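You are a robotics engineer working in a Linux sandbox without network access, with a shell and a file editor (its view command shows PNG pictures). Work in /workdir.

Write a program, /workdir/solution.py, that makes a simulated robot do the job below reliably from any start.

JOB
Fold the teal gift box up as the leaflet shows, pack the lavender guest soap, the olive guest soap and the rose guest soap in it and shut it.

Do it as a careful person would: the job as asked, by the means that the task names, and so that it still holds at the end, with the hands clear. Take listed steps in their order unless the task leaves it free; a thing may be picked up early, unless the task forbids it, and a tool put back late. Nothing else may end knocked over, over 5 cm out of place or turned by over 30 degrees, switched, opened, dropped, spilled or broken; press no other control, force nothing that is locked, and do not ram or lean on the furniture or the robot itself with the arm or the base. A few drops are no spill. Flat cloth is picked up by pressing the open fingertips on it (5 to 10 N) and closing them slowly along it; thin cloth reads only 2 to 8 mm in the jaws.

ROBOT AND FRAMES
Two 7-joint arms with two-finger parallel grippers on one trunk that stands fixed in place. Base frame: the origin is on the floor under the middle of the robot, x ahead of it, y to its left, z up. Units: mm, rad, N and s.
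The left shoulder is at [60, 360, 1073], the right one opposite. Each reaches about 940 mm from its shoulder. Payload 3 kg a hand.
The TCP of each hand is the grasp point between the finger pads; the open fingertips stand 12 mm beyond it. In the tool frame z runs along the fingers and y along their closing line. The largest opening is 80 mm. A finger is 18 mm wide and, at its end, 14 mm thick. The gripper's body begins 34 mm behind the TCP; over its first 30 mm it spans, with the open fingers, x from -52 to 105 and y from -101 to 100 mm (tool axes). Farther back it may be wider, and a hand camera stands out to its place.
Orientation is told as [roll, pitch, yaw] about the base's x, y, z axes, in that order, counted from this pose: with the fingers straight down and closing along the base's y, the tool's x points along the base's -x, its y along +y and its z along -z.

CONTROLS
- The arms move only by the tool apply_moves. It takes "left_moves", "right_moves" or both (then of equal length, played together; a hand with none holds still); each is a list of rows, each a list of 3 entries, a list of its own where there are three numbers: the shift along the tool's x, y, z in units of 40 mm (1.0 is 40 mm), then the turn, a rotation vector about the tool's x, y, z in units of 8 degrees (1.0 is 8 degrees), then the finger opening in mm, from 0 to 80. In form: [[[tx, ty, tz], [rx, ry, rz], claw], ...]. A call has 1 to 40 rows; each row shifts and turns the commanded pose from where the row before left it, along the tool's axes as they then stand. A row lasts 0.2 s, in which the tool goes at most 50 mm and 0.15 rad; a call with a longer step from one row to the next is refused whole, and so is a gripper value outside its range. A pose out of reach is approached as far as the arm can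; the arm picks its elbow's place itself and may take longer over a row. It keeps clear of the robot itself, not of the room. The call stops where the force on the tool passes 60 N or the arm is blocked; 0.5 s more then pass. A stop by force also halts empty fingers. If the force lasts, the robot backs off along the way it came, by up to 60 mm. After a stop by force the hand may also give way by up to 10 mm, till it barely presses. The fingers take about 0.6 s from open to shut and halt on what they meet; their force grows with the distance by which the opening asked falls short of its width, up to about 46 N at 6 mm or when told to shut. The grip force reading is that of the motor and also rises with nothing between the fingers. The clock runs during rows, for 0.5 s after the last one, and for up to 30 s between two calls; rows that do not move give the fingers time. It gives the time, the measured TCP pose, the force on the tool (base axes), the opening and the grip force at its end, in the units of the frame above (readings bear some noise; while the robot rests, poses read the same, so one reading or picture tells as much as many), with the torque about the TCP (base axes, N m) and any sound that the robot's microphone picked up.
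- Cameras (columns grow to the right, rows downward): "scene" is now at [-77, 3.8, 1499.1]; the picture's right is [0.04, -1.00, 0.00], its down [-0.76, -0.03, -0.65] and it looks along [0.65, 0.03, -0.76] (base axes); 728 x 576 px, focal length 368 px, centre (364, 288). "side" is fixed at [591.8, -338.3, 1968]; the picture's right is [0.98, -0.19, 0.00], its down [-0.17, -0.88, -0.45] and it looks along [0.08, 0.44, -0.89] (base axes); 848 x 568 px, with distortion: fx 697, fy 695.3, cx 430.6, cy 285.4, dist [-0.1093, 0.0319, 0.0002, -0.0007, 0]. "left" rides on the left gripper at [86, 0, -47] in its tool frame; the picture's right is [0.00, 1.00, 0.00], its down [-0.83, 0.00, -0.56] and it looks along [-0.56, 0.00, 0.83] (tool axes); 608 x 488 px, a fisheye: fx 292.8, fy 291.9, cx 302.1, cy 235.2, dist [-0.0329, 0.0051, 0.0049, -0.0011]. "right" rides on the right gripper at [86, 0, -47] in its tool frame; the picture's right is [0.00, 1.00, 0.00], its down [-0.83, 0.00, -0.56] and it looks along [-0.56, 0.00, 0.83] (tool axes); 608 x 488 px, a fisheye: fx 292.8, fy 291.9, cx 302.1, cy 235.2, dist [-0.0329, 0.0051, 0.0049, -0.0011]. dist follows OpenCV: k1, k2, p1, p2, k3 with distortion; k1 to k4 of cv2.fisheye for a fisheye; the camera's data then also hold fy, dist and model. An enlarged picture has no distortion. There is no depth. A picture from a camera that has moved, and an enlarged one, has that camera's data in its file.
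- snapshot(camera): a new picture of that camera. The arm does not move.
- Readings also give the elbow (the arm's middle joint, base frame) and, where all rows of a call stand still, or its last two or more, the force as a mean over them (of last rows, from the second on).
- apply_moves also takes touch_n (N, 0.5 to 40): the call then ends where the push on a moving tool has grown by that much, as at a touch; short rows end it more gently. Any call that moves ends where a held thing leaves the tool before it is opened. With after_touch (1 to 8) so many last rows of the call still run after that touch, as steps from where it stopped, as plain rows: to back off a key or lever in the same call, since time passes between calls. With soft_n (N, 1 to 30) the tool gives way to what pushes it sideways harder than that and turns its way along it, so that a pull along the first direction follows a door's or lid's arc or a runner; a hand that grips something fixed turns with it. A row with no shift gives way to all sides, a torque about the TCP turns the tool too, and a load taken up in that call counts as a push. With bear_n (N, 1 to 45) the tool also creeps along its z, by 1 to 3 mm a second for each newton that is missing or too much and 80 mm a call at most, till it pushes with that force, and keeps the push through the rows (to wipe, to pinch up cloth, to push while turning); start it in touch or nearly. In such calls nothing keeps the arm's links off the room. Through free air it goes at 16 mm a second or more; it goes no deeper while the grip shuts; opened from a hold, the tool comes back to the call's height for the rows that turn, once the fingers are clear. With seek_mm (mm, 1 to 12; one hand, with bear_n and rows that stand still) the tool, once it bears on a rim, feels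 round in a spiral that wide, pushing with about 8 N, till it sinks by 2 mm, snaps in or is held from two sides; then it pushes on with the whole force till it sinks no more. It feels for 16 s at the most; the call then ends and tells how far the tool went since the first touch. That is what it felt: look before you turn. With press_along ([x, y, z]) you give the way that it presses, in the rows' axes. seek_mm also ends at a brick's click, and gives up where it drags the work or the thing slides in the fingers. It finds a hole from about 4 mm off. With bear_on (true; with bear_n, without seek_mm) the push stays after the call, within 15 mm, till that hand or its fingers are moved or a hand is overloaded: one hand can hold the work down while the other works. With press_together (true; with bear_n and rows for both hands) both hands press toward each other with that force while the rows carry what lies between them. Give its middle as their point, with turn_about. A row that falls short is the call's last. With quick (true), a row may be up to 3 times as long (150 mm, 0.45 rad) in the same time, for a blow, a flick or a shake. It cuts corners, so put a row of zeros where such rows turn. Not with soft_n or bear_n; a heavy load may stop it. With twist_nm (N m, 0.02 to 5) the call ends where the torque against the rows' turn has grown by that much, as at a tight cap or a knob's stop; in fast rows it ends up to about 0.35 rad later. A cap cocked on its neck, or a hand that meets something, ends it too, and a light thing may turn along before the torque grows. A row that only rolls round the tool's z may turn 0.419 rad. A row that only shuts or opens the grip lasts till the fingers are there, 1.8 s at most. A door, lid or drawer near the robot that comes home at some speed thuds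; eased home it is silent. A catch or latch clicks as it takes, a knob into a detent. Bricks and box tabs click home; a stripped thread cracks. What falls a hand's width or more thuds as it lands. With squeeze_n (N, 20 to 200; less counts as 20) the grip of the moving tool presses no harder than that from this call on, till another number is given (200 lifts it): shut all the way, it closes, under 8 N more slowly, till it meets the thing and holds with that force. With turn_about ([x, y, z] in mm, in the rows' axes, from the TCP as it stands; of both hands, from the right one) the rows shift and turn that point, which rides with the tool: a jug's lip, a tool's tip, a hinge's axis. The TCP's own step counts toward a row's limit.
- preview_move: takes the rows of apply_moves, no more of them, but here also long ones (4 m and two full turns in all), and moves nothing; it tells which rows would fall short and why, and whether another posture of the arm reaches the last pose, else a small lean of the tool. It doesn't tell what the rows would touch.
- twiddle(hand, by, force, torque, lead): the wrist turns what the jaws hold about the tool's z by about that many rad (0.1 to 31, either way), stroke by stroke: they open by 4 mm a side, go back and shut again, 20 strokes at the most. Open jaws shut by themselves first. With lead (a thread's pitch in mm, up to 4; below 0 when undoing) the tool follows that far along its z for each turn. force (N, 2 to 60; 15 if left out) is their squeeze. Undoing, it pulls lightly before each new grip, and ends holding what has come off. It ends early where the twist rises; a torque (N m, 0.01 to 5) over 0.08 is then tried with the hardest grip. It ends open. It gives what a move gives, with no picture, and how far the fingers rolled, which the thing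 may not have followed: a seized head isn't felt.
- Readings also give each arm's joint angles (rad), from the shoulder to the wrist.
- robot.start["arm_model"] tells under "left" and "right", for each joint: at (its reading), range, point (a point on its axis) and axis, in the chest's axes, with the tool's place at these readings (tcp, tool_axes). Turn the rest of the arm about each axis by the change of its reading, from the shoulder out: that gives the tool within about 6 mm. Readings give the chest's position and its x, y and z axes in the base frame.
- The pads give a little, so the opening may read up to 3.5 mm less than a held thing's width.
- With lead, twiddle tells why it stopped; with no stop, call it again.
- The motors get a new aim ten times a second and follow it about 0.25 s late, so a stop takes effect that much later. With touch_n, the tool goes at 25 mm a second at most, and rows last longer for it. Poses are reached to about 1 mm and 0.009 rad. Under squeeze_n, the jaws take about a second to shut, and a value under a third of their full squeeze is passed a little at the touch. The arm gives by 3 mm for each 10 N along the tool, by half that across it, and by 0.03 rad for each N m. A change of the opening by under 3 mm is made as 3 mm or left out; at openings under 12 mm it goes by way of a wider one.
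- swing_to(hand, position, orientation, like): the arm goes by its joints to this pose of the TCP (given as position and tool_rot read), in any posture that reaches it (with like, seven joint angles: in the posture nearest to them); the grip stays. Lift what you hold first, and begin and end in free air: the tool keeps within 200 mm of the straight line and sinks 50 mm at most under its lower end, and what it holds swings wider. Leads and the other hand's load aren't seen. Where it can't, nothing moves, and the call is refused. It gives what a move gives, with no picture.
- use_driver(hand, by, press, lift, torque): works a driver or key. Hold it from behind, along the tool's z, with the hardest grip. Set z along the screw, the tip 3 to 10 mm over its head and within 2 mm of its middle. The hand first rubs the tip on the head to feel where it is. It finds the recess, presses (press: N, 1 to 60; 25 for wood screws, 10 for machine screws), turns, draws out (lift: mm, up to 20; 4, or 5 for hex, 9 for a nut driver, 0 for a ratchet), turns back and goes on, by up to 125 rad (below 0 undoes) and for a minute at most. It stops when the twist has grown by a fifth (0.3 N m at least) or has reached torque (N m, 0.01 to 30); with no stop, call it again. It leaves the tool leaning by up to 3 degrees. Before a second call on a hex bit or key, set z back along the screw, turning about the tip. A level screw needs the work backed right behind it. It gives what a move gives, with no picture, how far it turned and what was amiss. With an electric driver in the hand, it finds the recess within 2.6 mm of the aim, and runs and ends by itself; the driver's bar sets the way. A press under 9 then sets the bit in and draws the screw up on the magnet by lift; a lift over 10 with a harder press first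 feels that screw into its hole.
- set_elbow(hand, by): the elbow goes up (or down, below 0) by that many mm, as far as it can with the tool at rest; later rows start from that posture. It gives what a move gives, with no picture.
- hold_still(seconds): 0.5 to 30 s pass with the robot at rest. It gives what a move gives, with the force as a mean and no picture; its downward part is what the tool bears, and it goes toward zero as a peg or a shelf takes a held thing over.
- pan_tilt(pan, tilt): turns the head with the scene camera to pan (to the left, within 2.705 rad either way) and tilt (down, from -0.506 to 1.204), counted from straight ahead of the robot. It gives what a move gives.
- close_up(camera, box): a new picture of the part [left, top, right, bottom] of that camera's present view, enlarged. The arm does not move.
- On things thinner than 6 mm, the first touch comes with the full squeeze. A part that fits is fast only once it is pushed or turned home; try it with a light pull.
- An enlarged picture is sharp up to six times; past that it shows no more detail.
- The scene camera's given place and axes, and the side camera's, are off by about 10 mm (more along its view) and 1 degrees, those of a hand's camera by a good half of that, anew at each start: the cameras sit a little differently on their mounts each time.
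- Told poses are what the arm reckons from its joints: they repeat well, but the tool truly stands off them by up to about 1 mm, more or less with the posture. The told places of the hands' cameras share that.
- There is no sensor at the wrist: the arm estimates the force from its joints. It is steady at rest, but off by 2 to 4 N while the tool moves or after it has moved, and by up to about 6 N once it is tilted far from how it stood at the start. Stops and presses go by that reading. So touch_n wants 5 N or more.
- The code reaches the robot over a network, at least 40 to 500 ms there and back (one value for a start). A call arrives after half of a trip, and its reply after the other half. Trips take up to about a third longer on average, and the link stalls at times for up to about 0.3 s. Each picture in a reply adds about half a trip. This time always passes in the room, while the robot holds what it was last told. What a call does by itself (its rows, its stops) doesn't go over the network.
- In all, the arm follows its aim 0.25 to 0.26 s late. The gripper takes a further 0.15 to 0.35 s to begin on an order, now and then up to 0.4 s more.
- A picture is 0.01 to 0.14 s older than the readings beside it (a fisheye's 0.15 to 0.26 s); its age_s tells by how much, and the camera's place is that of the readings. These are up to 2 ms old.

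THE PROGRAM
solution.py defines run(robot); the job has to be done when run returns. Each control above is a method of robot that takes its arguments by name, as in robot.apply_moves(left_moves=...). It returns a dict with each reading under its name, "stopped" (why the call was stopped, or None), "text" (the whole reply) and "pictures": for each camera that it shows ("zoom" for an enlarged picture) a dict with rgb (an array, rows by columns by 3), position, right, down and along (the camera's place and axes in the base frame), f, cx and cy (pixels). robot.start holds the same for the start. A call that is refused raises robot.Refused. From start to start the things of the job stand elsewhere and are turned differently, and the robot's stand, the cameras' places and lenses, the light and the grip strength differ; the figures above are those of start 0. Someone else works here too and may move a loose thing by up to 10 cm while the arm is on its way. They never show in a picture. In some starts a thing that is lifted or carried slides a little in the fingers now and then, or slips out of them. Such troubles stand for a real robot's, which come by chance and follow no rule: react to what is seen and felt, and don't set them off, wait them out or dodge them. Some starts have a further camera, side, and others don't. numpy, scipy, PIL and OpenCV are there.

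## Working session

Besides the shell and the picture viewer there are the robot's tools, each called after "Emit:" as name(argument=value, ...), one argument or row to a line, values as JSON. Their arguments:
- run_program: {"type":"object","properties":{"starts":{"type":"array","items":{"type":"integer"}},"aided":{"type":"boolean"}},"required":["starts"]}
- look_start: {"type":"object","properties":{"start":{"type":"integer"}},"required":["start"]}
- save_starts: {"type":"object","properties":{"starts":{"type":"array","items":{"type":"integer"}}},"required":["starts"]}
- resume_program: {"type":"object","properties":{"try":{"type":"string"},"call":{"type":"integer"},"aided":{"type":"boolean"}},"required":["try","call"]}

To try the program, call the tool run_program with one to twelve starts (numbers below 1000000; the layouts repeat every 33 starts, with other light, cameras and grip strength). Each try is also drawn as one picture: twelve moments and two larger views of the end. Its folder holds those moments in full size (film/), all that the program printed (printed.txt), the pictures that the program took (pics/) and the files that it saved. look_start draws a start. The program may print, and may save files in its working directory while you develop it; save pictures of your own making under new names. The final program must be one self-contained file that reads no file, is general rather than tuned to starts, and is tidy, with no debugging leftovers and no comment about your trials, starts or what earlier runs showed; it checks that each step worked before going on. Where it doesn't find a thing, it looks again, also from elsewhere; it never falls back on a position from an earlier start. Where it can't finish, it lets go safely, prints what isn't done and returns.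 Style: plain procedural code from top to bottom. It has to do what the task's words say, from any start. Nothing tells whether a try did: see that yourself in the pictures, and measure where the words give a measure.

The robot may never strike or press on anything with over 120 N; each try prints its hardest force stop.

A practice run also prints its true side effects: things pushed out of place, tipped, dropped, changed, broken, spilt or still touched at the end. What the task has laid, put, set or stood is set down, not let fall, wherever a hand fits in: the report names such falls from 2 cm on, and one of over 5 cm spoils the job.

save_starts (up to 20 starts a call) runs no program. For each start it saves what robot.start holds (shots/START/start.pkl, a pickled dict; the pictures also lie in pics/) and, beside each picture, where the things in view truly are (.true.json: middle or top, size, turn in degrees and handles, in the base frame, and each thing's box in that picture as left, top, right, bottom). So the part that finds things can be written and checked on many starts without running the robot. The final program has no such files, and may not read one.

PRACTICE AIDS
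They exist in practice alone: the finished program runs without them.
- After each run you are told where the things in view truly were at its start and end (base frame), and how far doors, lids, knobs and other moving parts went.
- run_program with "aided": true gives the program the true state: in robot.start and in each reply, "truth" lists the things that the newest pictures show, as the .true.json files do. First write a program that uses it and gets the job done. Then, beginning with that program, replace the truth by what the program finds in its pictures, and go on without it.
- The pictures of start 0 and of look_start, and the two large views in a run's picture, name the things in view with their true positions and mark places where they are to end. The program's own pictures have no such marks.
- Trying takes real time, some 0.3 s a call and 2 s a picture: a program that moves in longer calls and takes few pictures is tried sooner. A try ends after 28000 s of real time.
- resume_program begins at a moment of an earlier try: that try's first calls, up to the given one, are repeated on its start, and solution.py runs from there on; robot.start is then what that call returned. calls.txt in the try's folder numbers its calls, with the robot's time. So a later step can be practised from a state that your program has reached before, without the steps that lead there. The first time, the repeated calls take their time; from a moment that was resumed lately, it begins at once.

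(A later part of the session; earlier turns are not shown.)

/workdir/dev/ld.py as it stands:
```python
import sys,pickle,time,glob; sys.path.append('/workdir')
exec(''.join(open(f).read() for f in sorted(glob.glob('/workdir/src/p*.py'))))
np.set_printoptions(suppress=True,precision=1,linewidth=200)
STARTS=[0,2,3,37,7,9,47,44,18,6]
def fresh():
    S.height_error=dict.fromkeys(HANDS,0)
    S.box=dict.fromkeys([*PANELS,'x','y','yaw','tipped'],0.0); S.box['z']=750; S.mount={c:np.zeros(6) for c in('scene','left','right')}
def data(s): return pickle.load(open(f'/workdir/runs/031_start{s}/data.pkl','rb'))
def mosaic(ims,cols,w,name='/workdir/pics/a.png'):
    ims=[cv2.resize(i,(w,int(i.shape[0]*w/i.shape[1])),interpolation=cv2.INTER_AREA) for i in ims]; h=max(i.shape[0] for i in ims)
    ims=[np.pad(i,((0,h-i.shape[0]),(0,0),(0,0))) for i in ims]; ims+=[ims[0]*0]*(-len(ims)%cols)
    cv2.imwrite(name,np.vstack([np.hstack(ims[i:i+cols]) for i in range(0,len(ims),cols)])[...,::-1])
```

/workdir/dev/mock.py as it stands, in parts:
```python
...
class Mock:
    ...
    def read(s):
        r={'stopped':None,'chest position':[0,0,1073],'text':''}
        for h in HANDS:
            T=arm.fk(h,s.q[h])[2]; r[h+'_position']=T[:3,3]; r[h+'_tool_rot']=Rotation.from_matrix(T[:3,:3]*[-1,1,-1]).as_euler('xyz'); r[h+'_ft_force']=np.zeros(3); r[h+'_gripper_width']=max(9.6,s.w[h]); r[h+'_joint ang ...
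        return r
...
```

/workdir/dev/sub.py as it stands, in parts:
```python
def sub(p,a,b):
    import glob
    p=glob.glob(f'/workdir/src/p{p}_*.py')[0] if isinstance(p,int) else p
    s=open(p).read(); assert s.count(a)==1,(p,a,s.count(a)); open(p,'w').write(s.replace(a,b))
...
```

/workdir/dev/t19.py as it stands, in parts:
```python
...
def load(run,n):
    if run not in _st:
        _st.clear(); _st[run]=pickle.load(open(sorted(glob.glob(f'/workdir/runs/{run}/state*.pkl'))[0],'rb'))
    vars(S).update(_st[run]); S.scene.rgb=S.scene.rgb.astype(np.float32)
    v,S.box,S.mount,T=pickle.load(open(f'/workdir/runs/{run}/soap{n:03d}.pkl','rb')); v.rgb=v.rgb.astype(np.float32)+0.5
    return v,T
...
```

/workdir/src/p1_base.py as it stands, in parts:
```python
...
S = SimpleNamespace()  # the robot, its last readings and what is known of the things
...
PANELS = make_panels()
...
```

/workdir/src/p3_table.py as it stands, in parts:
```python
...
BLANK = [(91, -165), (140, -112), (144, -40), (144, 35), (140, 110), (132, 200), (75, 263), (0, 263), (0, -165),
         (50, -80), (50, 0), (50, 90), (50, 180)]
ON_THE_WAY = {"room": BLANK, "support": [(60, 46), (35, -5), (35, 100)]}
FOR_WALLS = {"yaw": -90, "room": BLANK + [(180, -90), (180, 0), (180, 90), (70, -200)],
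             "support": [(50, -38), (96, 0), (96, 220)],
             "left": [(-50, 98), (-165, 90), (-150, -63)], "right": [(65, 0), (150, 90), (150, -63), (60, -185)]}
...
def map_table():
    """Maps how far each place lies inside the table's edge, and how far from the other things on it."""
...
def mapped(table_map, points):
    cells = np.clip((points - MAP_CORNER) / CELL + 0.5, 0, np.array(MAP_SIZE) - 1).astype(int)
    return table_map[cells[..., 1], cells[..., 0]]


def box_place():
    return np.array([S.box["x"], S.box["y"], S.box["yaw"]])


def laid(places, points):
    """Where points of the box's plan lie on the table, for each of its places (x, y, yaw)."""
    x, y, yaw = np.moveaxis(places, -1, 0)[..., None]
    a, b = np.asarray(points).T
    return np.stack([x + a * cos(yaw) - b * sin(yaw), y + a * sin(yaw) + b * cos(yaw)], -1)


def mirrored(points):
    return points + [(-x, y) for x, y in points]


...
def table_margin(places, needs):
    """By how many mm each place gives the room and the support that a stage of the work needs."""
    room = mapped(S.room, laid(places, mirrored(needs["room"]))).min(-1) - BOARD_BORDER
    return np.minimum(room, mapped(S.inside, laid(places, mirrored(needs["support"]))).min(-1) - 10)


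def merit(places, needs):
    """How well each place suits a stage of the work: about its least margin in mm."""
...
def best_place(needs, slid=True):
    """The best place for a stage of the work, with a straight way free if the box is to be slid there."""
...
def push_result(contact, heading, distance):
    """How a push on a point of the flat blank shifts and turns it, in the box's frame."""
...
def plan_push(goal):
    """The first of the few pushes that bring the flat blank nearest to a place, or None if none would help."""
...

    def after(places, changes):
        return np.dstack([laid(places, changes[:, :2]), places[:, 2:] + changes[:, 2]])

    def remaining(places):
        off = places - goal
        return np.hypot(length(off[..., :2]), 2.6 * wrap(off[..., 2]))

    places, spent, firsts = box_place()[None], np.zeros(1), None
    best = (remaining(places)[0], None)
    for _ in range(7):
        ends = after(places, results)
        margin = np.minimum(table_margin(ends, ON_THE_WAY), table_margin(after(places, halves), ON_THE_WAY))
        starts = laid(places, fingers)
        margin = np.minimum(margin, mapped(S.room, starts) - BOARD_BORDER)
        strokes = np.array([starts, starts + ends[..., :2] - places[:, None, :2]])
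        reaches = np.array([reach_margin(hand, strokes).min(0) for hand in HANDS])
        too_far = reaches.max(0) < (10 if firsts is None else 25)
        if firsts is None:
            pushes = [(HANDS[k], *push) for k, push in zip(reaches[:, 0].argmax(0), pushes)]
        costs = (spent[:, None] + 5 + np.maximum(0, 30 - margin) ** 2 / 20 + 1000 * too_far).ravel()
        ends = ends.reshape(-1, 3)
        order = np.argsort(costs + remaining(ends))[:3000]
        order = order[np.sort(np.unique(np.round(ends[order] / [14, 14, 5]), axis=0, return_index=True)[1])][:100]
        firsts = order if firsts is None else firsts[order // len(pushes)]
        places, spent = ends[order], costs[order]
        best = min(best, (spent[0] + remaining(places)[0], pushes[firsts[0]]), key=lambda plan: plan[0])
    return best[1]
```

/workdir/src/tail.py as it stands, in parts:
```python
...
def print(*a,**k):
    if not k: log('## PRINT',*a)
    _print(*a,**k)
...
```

View /workdir/pics/a.png

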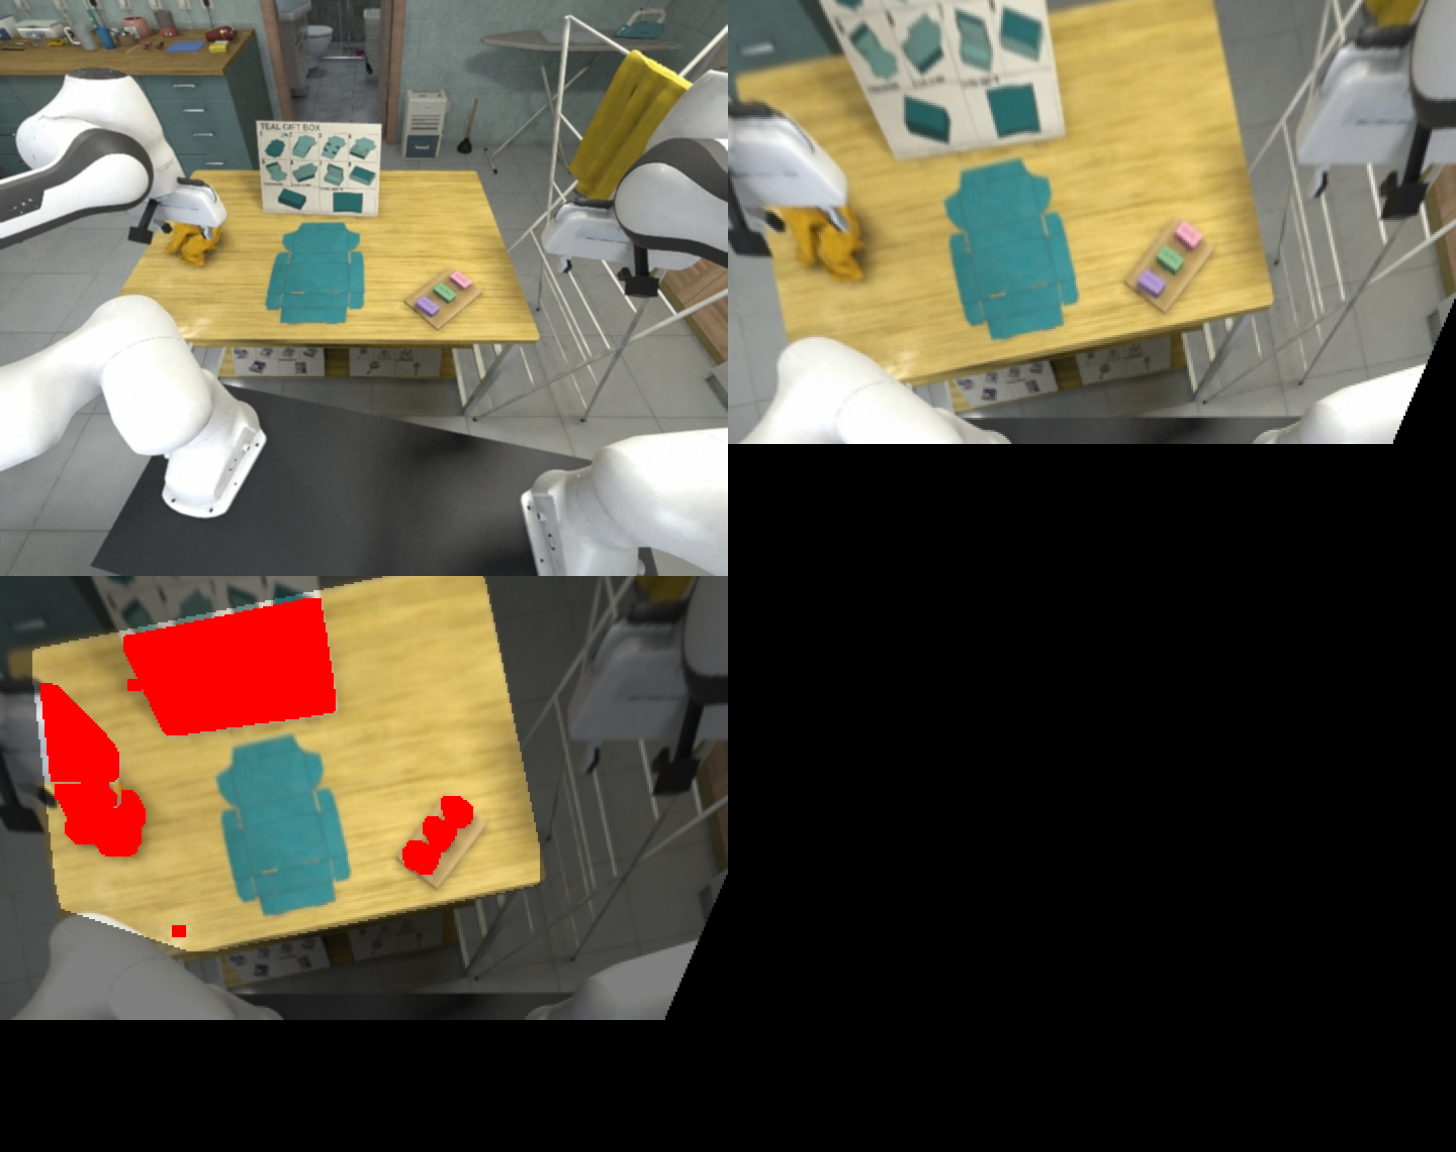

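```bash
cd /workdir && cat src/p5_walls.py
```

```text
# ---------------------------------------------------------------- folding the walls

EDGE_GIVE = 2  # how far the card's edge yields to the fingertips


def sag(point):
    """How far the card may hang down at a point of the box's frame, by how far that lies beyond the table."""
    overhang = -mapped(S.inside, carried(ground_frame(), point)[:2])
    return np.interp(overhang, [20, 80], [0, 6])


def come_down(hand, point, axes, gap, corner=TIP, least_sag=0):
    """Lowers the shut fingers beside the card to just clear of the table, and tells whether they felt it."""
    travel(hand, spot(point + 8 * UP, axes, 0, corner))
    on_table = not move(hand, shifted(hand, -13 * UP), step=1, touch_n=5)
    if not on_table:
        gap -= max(least_sag, sag(point))
    elif where(hand, corner)[2] > 5:
        raise Stuck("the fingers came down on something")
    else:
        S.height_error[hand] += where(hand, corner)[2] - TOUCH_GAP
        S.aim[hand] = tool(hand)
    move(hand, spot(point + (TOUCH_GAP + gap) * UP, axes, 0, corner))
    return on_table


def push_blank(hand, contact, inward, heading, distance):
    """Pushes the flat blank along the table by its edge."""
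    facing = 180 + 55 * SIDES[hand] - S.box["yaw"]
    axes = attitude(facing + wrap(inward - facing, 180))
    tip = np.append(contact, 0) - FINGER_HALF_WIDTH * toward(inward)
    gap, path = 1.3, []
    on_table = come_down(hand, tip - 14 * toward(inward), axes, gap)
    for part in np.linspace(0, 1, 9):
        x, y, turn = push_result(contact, heading, part * distance)
        pushed = frame((x, y, 0), turn * UP)
        height = TOUCH_GAP + gap - (0 if on_table else sag(carried(pushed, (*contact, 0))))
        path.append(spot(tip + height * UP, axes, 0, within=ground_frame() @ pushed))
    move(hand, *path, step=5, touch_n=10)
    x, y, turn = push_result(contact, heading, max(0, (where(hand) - tip) @ toward(heading)))
    S.box["x"], S.box["y"] = laid(box_place(), [(x, y)])[0]
    S.box["yaw"] += turn
    move(hand, shifted(hand, 3 * UP - 8 * toward(inward)))


def place_blank():
    """Pushes the blank to where both hands can work on it, and corrects the cameras' places there."""
    goal = best_place(FOR_WALLS, slid=False)
    good = min(25, merit(goal, FOR_WALLS) - 6)
    for _ in range(16):
        push = plan_push(goal) if merit(box_place(), FOR_WALLS) < good else None
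        if push is None:
            break
        push_blank(*push)
        look()
    if merit(box_place(), FOR_WALLS) < good - 25:
        raise Stuck("the flat box is not where both hands reach it")
    middle = carried(ground_frame(), BALANCE)
    if (fit_box(view_from_above("left", middle), place_unknowns(S.box), 10) < 0.5 or not align_scene_camera()
            or fit_box(view_from_above("right", middle), mount_unknowns("right"), 30) < 0.5):
        raise Stuck("the views of the flat box do not agree")


def side_of(hand):
    """The sign of the box's x on this hand's side."""
    return SIDES[hand] if sin(S.box["yaw"]) < 0 else -SIDES[hand]


def other(hand):
    return HANDS[1 - HANDS.index(hand)]


def outward(hand, lean, turn=0):
    """The attitude in which the two hands fit side by side: the camera and the wrist to the outside."""
    return attitude(90 - 90 * side_of(hand) + turn, (side_of(hand) * lean, 0))


def press_on(hand, point, axes, opening, force, corner=TIP):
    travel(hand, spot(point + 12 * UP, axes, opening, corner))
    touch_down(hand, 20)
    if where(hand, corner)[2] > point[2] + 9:
        raise Stuck(f"the {hand} hand came down on something")
    bear(hand, force, bear_on=True)


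def hold_down(hand, x, y, lean, opening, force=25):
    """Presses the card to the table, x from the middle on the hand's own side."""
    press_on(hand, (side_of(hand) * x, y, CARD), outward(hand, lean), opening, force)


def leading_corner(axes, out, opening=0):
    """The edge of the fingertips that leads when they move against the direction out."""
    across = -np.round(axes.T @ out)[:2] * [FINGER_HALF_WIDTH, FINGER_THICKNESS + opening / 2]
    return (*across, TIP[2])


def lift_edge(hand, crease, out, width, heading, angle):
    """Presses the fingertips against a flat panel's edge and takes it up, so that it stays off the table.

    Gives how much farther out than expected the edge was felt.
    """
    axes = attitude(heading, -3 * out[:2])
    corner = leading_corner(axes, out)
    for gap, least_sag in ((0.8, 0), (0.6, 4), (0.4, 6)):
        come_down(hand, crease + (width + 6) * out, axes, gap, corner, least_sag)
        bear(hand, 12, -out)
        resistance = S.read[hand + "_ft_force"] @ ground_frame()[:3, :3] @ out
        farther = (where(hand, corner) - crease) @ out - width + EDGE_GIVE
        caught = resistance > 6 and farther > -7
        if caught:
            # The arc widens a little, so that the pressure eases and the card does not buckle.
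            arc = [(width + a / 40) * (sin(a) * UP + cos(a) * out) - width * out for a in range(3, angle + 1, 3)]
            move(hand, *[shifted(hand, shift) for shift in arc], step=4)
        move(hand, spot(crease + (width + 16) * out + 30 * UP, axes, 0, corner), step=12)
        S.aim[hand] = tool(hand)
        if caught:
            return farther
    raise Stuck("the fingers did not catch the card's edge")


def behind_panel(width, angle):
    """How far out from the crease and how high the fingertips stand to push a panel over to this angle."""
    radius = np.interp(angle, [70, 90, 110], [width, width - 8, width - 12])
    out = radius * cos(angle) + CARD / 2 * sin(angle) - np.interp(angle, [0, 70, 130, 170], [3, 0, 0, 6])
    return out, max(2.5, radius * sin(angle) + CARD / 2 * (1 - cos(angle)) - np.interp(angle, [70, 90], [8, 0]))


def fold_panel(hand, name, crease, out, width, headings, lean, angle, seconds):
    """Lifts a flat panel, pushes it well past where it is to stay, and holds it while the crease sets."""
    def at(along, height, part):
        axes = attitude(headings[1], (side_of(hand) * lean * min(1, part), 0))
        return spot(crease + along * out + height * UP, axes, 0, leading_corner(axes, out))

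    out, lies_flat = toward(out), S.box[name] < 15
    expect({name: KEPT_BEND * angle})
    if lies_flat:
        S.edge_error[name] = lift_edge(hand, crease, out, width, headings[0], 45)
    else:
        travel(hand, at(width + 16, 30, 0))
    crease = crease + min(2, S.edge_error.get(name, 0)) * out
    go(hand, at(width + 16, 30, 0), at(width + 8, 2.5, 0))
    move(hand, *[at(*behind_panel(width, a), a / 90) for a in range(10, angle + 1, 5)], step=5, touch_n=16)
    if (where(hand) - crease) @ out > behind_panel(width, angle - 15)[0] + 22:
        raise Stuck(f"the {name} was not pushed far enough")
    wait(seconds)
    rise(hand, 100)
    look()
    if S.box[name] < KEPT_BEND * angle - 20:
        raise Stuck(f"the {name} did not stay folded")


def fold_side(hand):
    hold_down(other(hand), 50, 0, 12, 50, 22)
    out = 90 - 90 * side_of(hand)
    fold_panel(hand, f"{hand} side", (side_of(hand) * 96.5, 0, 0), out, 48, (270, out), 12, 135, 6)


def fold_ear(hand, end, angle):
    """Straddles the side with open fingers and draws the ear at its front (-1) or back (1) end in."""
    side = side_of(hand)

    def at(a, opening, shift=(0, 0, 0)):
        axes = outward(hand, np.interp(a, [110, 140], [12, 5]), -side * end * np.interp(a, [10, 60], [28, 8]))
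        radius = np.interp(a, [90, 91, 120, 170], [46, 28.6, 28.6, 60])
        off = np.interp(a, [130, 160], [1.5, 4.5])
        point = ([100, 58.2, 0] + radius * toward(a + 90) + off * toward(a)) * [side, end, 0]
        point -= axes @ [FINGER_HALF_WIDTH * (1 if a > 90 else -1), opening / 2 * np.sign(axes[1, 1] * end), 0]
        point[2] = np.interp(a, [30, 60, 120, 150], [14, 17, 17, 11])
        return spot(point + shift, axes, opening)

    expect({f"{hand} {'back' if end > 0 else 'front'} ear": KEPT_BEND * angle})
    travel(hand, at(-10, 80, (side * 12, 0, 48)), 100)
    go(hand, at(-10, 80), step=8, touch_n=10)
    move(hand, *[at(a, 80) for a in range(0, 61, 10)], step=5, touch_n=12)
    grip(hand, 40)
    move(hand, *[at(a, 40) for a in range(90, angle + 1, 10)], step=5, touch_n=18)
    if length(tool(hand)[:3, 3] - at(angle, 40)[0][:3, 3]) > 14:
        raise Stuck("the ear was not drawn in far enough")
    if end > 0:
        wait(5)
    move(hand, *[at(a, 40) for a in range(angle, 109, -10)], step=5)
    move(hand, at(80, 80), at(60, 80), step=5)
    rise(hand, 100)


def fold_ears(hand):
    hold_down(other(hand), 22 if S.box[f"{other(hand)} back ear"] > 45 else 45, 0, 12, 40, 20)
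    expect({f"{hand} side": 73})
    fold_ear(hand, 1, 150)
    fold_ear(hand, -1, 130)
    look()


def roll_front():
    """Folds the front wall up and the inner wall over it, and presses the tabs home."""
    hold_down("left", 8, 98, 10, 80)
    crease, out, width = np.array([53, -109.6, 0]), toward(270), 55
    lies_flat = S.box["front wall"] + S.box["wall top"] < 20
    expect({"front wall": 90, "wall top": 90, "inner wall": 90})

    def leading(y, z, lean=0):
        axes = attitude(0, (10, -lean))
        return spot((66, y, z), axes, 44, leading_corner(axes, out, 44))

    def backing(z, lean, opening, slack=0):
        """The outer finger holds the front wall upright while the inner one turns the inner wall down."""
        return spot((66, FRONT - 5 - slack, z), attitude(0, (10, -lean)), opening, (0, max(opening, 10) / 2, TIP[2]))

    arc = [behind_panel(width, a) for a in range(15, 81, 5)]
    sweep = [leading(-61.6 - 72 * cos(a), 73 * sin(a), min(42, a - 35)) for a in range(48, 109, 12)]
    if lies_flat:
        lift_edge("right", crease, out, width, 0, 60)
    else:
        travel("right", leading(-205, 30))
    go("right", leading(-205, 30), leading(-200, 6), leading(-175, 5), step=8)
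    move("right", *[leading(crease[1] - along, height) for along, height in arc], step=5, touch_n=15)
    # The inner finger carries the walls up till the outer one is behind the front wall.
    for _ in range(3):
        move("right", *sweep, backing(39, 35, 36), step=5, touch_n=20)
        if where("right")[1] > -55:
            break
        move("right", *sweep[:-2][::-1], step=10)
    else:
        raise Stuck("the front wall does not come up")
    # An ear that the inner wall has drawn in blocks it, and springs back when the wall is eased.
    for force in (22, 25, 28, 31, 34, 34):
        if move("right", backing(30, 0, 36), step=3, touch_n=force):
            break
        move("right", backing(41, 38, 36, 4), backing(39, 35, 36), step=3, touch_n=30)
    else:
        raise Stuck("the inner wall does not go down over the ears")
    # The robot may stop by itself where the inner wall's edge slides off the finger's pad.
    for _ in range(4):
        if move("right", backing(16, 0, 27), step=3, touch_n=25):
            break
    rise("left", 100)
    for _ in range(3):
        if move("right", backing(12, -6, 27), backing(15, -6, 27), step=3, touch_n=25):
            break
    else:
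        raise Stuck("the inner wall does not go down to the floor")
    # The tabs drag on the floor. Rocking the hand as it squeezes lifts the inner wall and lets them slide.
    for _ in range(6):
        move("right", *[backing(16, lean, 0) for lean in (-6, -6, -6, -6, -3, 0, 3, 6, 6)])
        if S.read["right_gripper_width"] < 10.5:
            break
    if not 5 < S.read["right_gripper_width"] < 16:
        raise Stuck("the fingers did not get the front wall")
    move("right", backing(15, 0, 0))
    press_on("left", (-42, FRONT, RIM + 3), outward("left", 12), 0, 30)
    # With a light squeeze the fingers slide down the front wall and draw the inner wall along.
    grip("right", 0, squeeze_n=20)
    for z in (12, 9, 6, 5, 5, 5, 5):
        if S.clicks < 2:
            move("right", *[backing(z, lean, 0) for lean in (0, -3, -6, -3, 0)])
    grip("right", 30, squeeze_n=200)
    rise("right", 100)
    look()
    if S.clicks < 2 or S.box["front wall"] < 80:
        raise Stuck("the tabs did not click home")
    S.box.update({name: 90 for name in PANELS if name.endswith(("side", "ear", "top", "inner wall", "front wall"))})
```

```bash
cd /workdir && cat src/p6_lid.py src/p8_run.py
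```

```text
# ---------------------------------------------------------------- back wall, wings and flap

SHUT = {"back wall": 90, "lid": 90, "flap": 90}
SHUT_SIZE = (197.4, 127.7, 52.4)
TUCKED_IN = 25  # with the flap behind the front wall, the lid stands out of the box's outline by less than this


def on_front_wall(heading, opening, height=30):
    return spot((0, FRONT, height), attitude(heading), opening, within=tray_frame())


def take_tray(heading):
    """Takes the box by its front wall."""
    travel("left", on_front_wall(heading, 40, 70))
    go("left", on_front_wall(heading, 40), step=8, touch_n=8)
    if not 6 < grip("left", 0) < 14:
        raise Stuck("the fingers did not get the front wall")


def carry_tray(heading, goal):
    """Slides, turns and tips the box that the left hand holds."""
    changes = {key: value - S.box[key] for key, value in goal.items()}
    most_in_a_row = {"x": 15, "y": 15, "yaw": 4, "back wall": 4, "tipped": 0.04}
    rows = int(max(abs(change) / most_in_a_row[key] for key, change in changes.items())) + 1
    states, path = [], []
    for left_to_go in np.linspace(1, 0, rows + 1)[1:]:
        S.box.update({key: goal[key] - left_to_go * change for key, change in changes.items()})
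        states.append(dict(S.box))
        path.append(on_front_wall(heading, 0))
    if not move("left", *path) or S.read["left_gripper_width"] < 6:
        S.box.update(states[np.argmin([length(pose[:3, 3] - tool("left")[:3, 3]) for pose, _ in path])])
        S.unchecked["tipped"] = 1
        raise Stuck("the box was not carried all the way")


def leave_tray(heading):
    grip("left", 40)
    go("left", on_front_wall(heading, 40, 75), step=12)
    look()


def bring_tray(needs):
    """Brings the box to a place that suits the next stage of the work."""
    x, y, yaw = best_place(needs)
    turn = wrap(yaw - S.box["yaw"])
    heading = min((0, 180), key=lambda h: abs(wrap(wrist_turn("left", on_front_wall(h, 0)[0]) + turn / 2)))
    take_tray(heading)
    if needs["tipped"]:
        S.box["back wall"] = BACK_BEND
    carry_tray(heading, {"x": x, "y": y, "yaw": S.box["yaw"] + turn, "tipped": needs["tipped"]})
    leave_tray(heading)


def fold_back_wall():
    """Tips the tray up against the back wall, which the table holds, and sets it back on its floor."""
    take_tray(180)
    S.unchecked["back wall"] = BACK_BEND
    carry_tray(180, {"tipped": 1, "back wall": 92})
    wait(3)
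    carry_tray(180, {"tipped": 0, "back wall": BACK_BEND})
    leave_tray(180)
    if S.box["back wall"] < BACK_BEND - 12:
        raise Stuck("the back wall did not stay folded")


def fold_wing(hand):
    side = side_of(hand)
    name = "left wing" if side < 0 else "right wing"
    hold_down(other(hand), 67, 196, 12, 20)
    fold_panel(hand, name, (side * 92, 189, 0), 90 - 90 * side, 40, (90, 90), 0, 170, 5)


def fold_flap():
    """Leaves the flap short of square, so that it will press against the front wall and hold the lid shut."""
    hold_down("left", 12, 148, 8, 36, 30)
    heading = 90 - 90 * side_of("right")
    fold_panel("right", "flap", (side_of("right") * 60, 222.7, 0), 90, 40, (heading, heading), 8, 120, 1)


def firm_tabs():
    """Presses the inner wall down, which carrying the box by it draws up a little."""
    press_on("left", (0, FRONT, RIM), attitude(180), 0, 30)
    look()


def tuck_flap():
    """The left hand pushes the lid over while the right one first holds the box and then bends the flap in."""
    def along(angle):
        return np.array([0, cos(angle), sin(angle)])

    def behind_lid(angle, shift=(0, 0, 0)):
        opening, lean = np.interp(angle, [70, 110], [0, 80]), np.interp(angle, [163, 178], [38, 25])
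        point = BACK_CREASE + np.interp(angle, [40, 75], [155, 128]) * along(angle)
        if angle > 90:
            point = LID_CREASE + 80 * along(angle)
        return spot(point + CARD / 2 * along(angle - 90) + shift, attitude(180, (0, lean)), opening,
                    (0, -opening / 2 - FINGER_THICKNESS, TIP[2]))

    def on_flap(lid, flap, gap=CARD / 2):
        point = LID_CREASE + 113 * along(lid) + 21 * along(lid + flap) + gap * along(lid + flap - 90)
        return spot(point, axes, 50, corner)

    axes, corner = attitude(270, (0, -33)), (-FINGER_HALF_WIDTH, 0, TIP[2])
    press_on("right", (0, FRONT - 0.5, RIM), axes, 50, 15, corner)
    first = min(S.box["back wall"] - 9, 80)
    travel("left", behind_lid(first, (0, 15, 0)))
    go("left", *[behind_lid(angle) for angle in np.linspace(first, 90, 20)], touch_n=15)
    go("left", *[behind_lid(angle) for angle in range(94, 130, 5)], touch_n=15)
    move("right", shifted("right", (0, -8, 9)))
    S.aim["right"] = tool("right")
    go("right", shifted("right", (0, -38, 12)), step=12)
    go("left", *[behind_lid(angle) for angle in range(134, 151, 4)], touch_n=15)
    go("right", on_flap(150, 60, 45), on_flap(150, 60, 6), step=8)
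    angles = [*np.linspace((150, 60), (152, 112), 12), *np.linspace((153, 112), (163, 112), 8)]
    play({"left": [behind_lid(lid) for lid, _ in angles], "right": [on_flap(*both) for both in angles]})
    go("right", shifted("right", (0, -60, 30)), step=20)
    park("right")
    move("left", *[behind_lid(angle) for angle in range(166, 179, 3)], touch_n=15)
    wait(6)
    go("left", shifted("left", (0, 15, 25)), shifted("left", (0, 130, 35)), step=8)


def lid_excess():
    """Finds the box as if it were shut, and gives how far its card stands out of that outline."""
    rise("left", 200)
    wait(3)
    park(*HANDS)
    block = {**S.box, "z": S.box["z"] + RIM / 2, "size": SHUT_SIZE}
    view = close_up(np.vstack(block_faces(block)), 60)
    size = scale(view, middle_of(block))
    slit = np.ones((2 * int(5 / size) + 1,) * 2)  # covers the lettering and the dark gap round the lid
    field = cv2.morphologyEx(box_field(view), cv2.MORPH_CLOSE, slit)
    if fit(view, field, partial(block_faces, block), place_unknowns(block), 30) < 0.4:
        return np.inf
    inside = silhouette(view, block_faces(block)) > 0
    parts = cv2.connectedComponents(broad_parts(field > 0, 5) | inside)[1]
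    excess = distance_from(inside, size)[parts == parts[inside].max()].max()
    if excess < TUCKED_IN:
        S.box.update(SHUT, x=block["x"], y=block["y"], yaw=block["yaw"])
    return excess


def shut_lid():
    S.unchecked.update(SHUT)
    if S.box["back wall"] + S.box["lid"] < 160:
        tuck_flap()
    excess = lid_excess()
    for force in (15, 18, 21):
        if excess > TUCKED_IN:
            break
        travel("left", spot((0, -35, RIM + 45), attitude(90), 60))
        move("left", spot((0, -35, RIM + 1), attitude(90), 60), step=4, touch_n=force)
        wait(4)
        excess = lid_excess()
        if excess < 3:
            return
    raise Stuck("the lid did not stay shut")




# ---------------------------------------------------------------- the job

def let_go():
    """Opens the hands where they are and draws them back."""
    for hand in sorted(HANDS, key=lambda hand: length(S.read[hand + "_ft_force"])):
        S.aim[hand] = tool(hand)
        width = S.read[hand + "_gripper_width"]
        if width > S.opening[hand] + 30:
            move(hand, shifted(hand, -where(hand)[2] * UP), step=4, touch_n=8)
        if width > S.opening[hand] + 2:
            grip(hand, min(80, width + 20))
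        if where(hand)[2] < 170:
            move(hand, (tool(hand) @ frame((0, 0, -45)), S.opening[hand]), step=10)
            grip(hand, 80)
            rise(hand, 120)


def attempt(step, *arguments):
    """Does a step, and where that fails lets go, looks at the box again and starts the step anew."""
    for tries_left in (3, 2, 1, 0):
        try:
            if tries_left < 3 and step is not survey:
                look()
            return step(*arguments)
        except (Stuck, S.robot.Refused) as trouble:
            print(f"{step.__name__}: {trouble}")
            let_go()
            if tries_left == 0:
                raise


def run(robot):
    S.robot, S.read, S.arm_model = robot, robot.start, robot.start["arm_model"]
    S.clicks, S.unchecked, S.edge_error, S.soaps, S.settled = 0, {}, {}, {}, set()
    S.opening, S.height_error = dict.fromkeys(HANDS, 80), dict.fromkeys(HANDS, 0)
    S.aim = {hand: tool(hand) for hand in HANDS}
    S.box = dict.fromkeys([*PANELS, "x", "y", "yaw", "tipped"], 0.0)
    S.box["z"] = min(tool(hand)[2, 3] for hand in HANDS) - 240
    steps = [("finding the flat box", survey), ("finding the soaps", map_soaps),
             ("bringing the box within reach", place_blank)]
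    steps += [(f"folding the {hand} side", fold_side, hand) for hand in HANDS]
    steps += [(f"folding the {hand} ears", fold_ears, hand) for hand in HANDS]
    steps += [("rolling the front wall", roll_front), ("turning the box", bring_tray, FOR_LID),
              ("folding the back wall", fold_back_wall), ("laying the lid on the table", bring_tray, FOR_WINGS)]
    steps += [("folding a wing", fold_wing, hand) for hand in HANDS]
    steps += [("folding the flap", fold_flap), ("standing the box on its floor", bring_tray, FOR_LID),
              ("firming the tabs", firm_tabs)]
    steps += [(f"packing the {name} soap", pack_soap, name) for name in SOAPS]
    steps += [("checking that all soaps are in", check_soaps), ("shutting the lid", shut_lid)]
    for number, (_, *step) in enumerate(steps):
        try:
            attempt(*step)
        except (Stuck, robot.Refused):
            print("Not done:", ", ".join(words for words, *_ in steps[number:]))
            return
    print("The box is folded, packed and shut.")
```

```bash
cd /workdir && cat dev/sub.py && nproc && python - <<'E'
exec(open('dev/sub.py').read())
sub(3,'''    places, spent, firsts = box_place()[None], np.zeros(1), None
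    best = (remaining(places)[0], None)
''','''    def risk(margin):
        return np.maximum(0, 30 - margin) ** 2 / 20

    places, spent, firsts = box_place()[None], np.zeros(1), None
    best = (remaining(places[0]) + risk(merit(places[0], FOR_WALLS)), None)
''')
sub(3,"5 + np.maximum(0, 30 - margin) ** 2 / 20 + 1000","5 + risk(margin) + 1000")
E
cat > dev/t41.py <<'E'
import os; os.environ['OMP_NUM_THREADS']='1'
exec(open('dev/ld.py').read())
if sys.argv[1]=='old': exec(open('src_bak_072/p3_table.py').read())
from multiprocessing import Pool
JIT=float(sys.argv[2])
def one(d):
    fs=sorted(glob.glob(d+'/state*.pkl'))
    if not fs: return
    st=pickle.load(open(fs[0],'rb'))
    if 'room' not in st or any(st['box'][k] for k in PANELS) or int(fs[0][-7:-4])>45: return
    vars(S).update(st); S.scene.rgb=S.scene.rgb.astype(np.float32); map_table()
    rng=np.random.default_rng(int(d.split('start')[1]))
    if JIT:
        p=box_place()
        for _ in range(200):
            q=p+rng.uniform(-1,1,3)*[JIT,JIT,JIT/5]
            if mapped(S.room,laid(q,mirrored(BLANK))).min()>15 and mapped(S.inside,laid(q,mirrored(BLANK))).min()>0: break
        else: q=p
        S.box.update(x=q[0],y=q[1],yaw=q[2])
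    p0=box_place(); m0=table_margin(p0,ON_THE_WAY)
    goal=best_place(FOR_WALLS,slid=False); good=min(25,merit(goal,FOR_WALLS)-6); n=0; worst=99
    for _ in range(16):
        push=plan_push(goal) if merit(box_place(),FOR_WALLS)<good else None
        if push is None: break
        h,c,i,hd,dist=push; x,y,t=push_result(c,hd,dist)+rng.normal(0,1,3)*[2+dist*.06,2+dist*.06,.5+dist*.03]
        S.box['x'],S.box['y']=laid(box_place(),[(x,y)])[0]; S.box['yaw']+=t; n+=1; worst=min(worst,table_margin(box_place(),ON_THE_WAY))
    return d,int(d.split('start')[1])%33,n,round(good),round(merit(box_place(),FOR_WALLS)),round(m0),round(worst)
R=[r for r in Pool(8).map(one,sorted(glob.glob('runs/0[67]*'))) if r]
print(len(R),'mean pushes',np.mean([r[2] for r in R]),'fails',sum(r[4]<r[3]-25 for r in R),'below good-10',sum(r[4]<r[3]-10 for r in R))
for r in R:
    if r[4]<r[3]-10 or r[2]>9 or r[6]<min(5,r[5]): print(r)
E
time python dev/t41.py old 0; python dev/t41.py new 0
```

```text
def sub(p,a,b):
    import glob
    p=glob.glob(f'/workdir/src/p{p}_*.py')[0] if isinstance(p,int) else p
    s=open(p).read(); assert s.count(a)==1,(p,a,s.count(a)); open(p,'w').write(s.replace(a,b))
def func(p,name,new):
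    import glob,re
    p=glob.glob(f'/workdir/src/p{p}_*.py')[0]; s=open(p).read()
    m=re.search(rf'^def {name}\(.*?(?=^\S|\Z)',s[:],re.S|re.M) 
    a=s.index(f'\ndef {name}(')+1; m=re.search(r'\n\n\n(?=\S)|\n*\Z',s[a:]); b=a+m.start()
    open(p,'w').write(s[:a]+new.strip('\n')+s[b:])
2
58 mean pushes 5.810344827586207 fails 1 below good-10 1
('runs/062_start82', 16, 12, 25, 30, -30, -5)
('runs/062_start85', 19, 10, 25, 25, -10, 15)
('runs/071_start346', 16, 14, 25, 34, -40, 13)
('runs/074_start661', 1, 0, 18, -14, -10, 99)
('runs/074_start668', 8, 6, 25, 23, 30, 2)
58 mean pushes 5.982758620689655 fails 0 below good-10 0
('runs/062_start82', 16, 12, 25, 30, -30, -5)
('runs/062_start85', 19, 10, 25, 25, -10, 15)
('runs/071_start346', 16, 14, 25, 34, -40, 13)
('runs/074_start667', 7, 10, 4, 7, -5, -3)
('runs/074_start668', 8, 6, 25, 23, 30, 2)
real	0m55.980s
user	1m47.863s
sys	0m1.128s
```

```bash
cd /workdir && python dev/t41.py old 70; python dev/t41.py new 70
```

```text
58 mean pushes 5.844827586206897 fails 3 below good-10 3
('runs/060_start74', 8, 2, 23, -320, 12, 18)
('runs/062_start82', 16, 14, 25, 30, -30, 4)
('runs/062_start85', 19, 10, 25, 26, -5, 5)
('runs/071_start346', 16, 12, 25, 36, -40, 19)
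('runs/072_start344', 14, 4, 25, 47, 25, 3)
('runs/072_start450', 21, 0, 6, -69, -10, 99)
('runs/074_start666', 6, 0, 14, -340, -10, 99)
('runs/074_start667', 7, 10, 4, 5, 7, -3)
('runs/074_start668', 8, 11, 25, 29, 17, 25)
58 mean pushes 6.517241379310345 fails 2 below good-10 2
('runs/060_start74', 8, 16, 23, -352, 12, -11)
('runs/062_start82', 16, 14, 25, 30, -30, 4)
('runs/062_start85', 19, 10, 25, 26, -5, 5)
('runs/071_start346', 16, 12, 25, 36, -40, 19)
('runs/072_start344', 14, 4, 25, 47, 25, 3)
('runs/072_start450', 21, 8, 6, 12, -10, -25)
('runs/074_start666', 6, 16, 14, -324, -10, -40)
('runs/074_start667', 7, 10, 4, 5, 7, -3)
('runs/074_start668', 8, 11, 25, 29, 17, 25)
```

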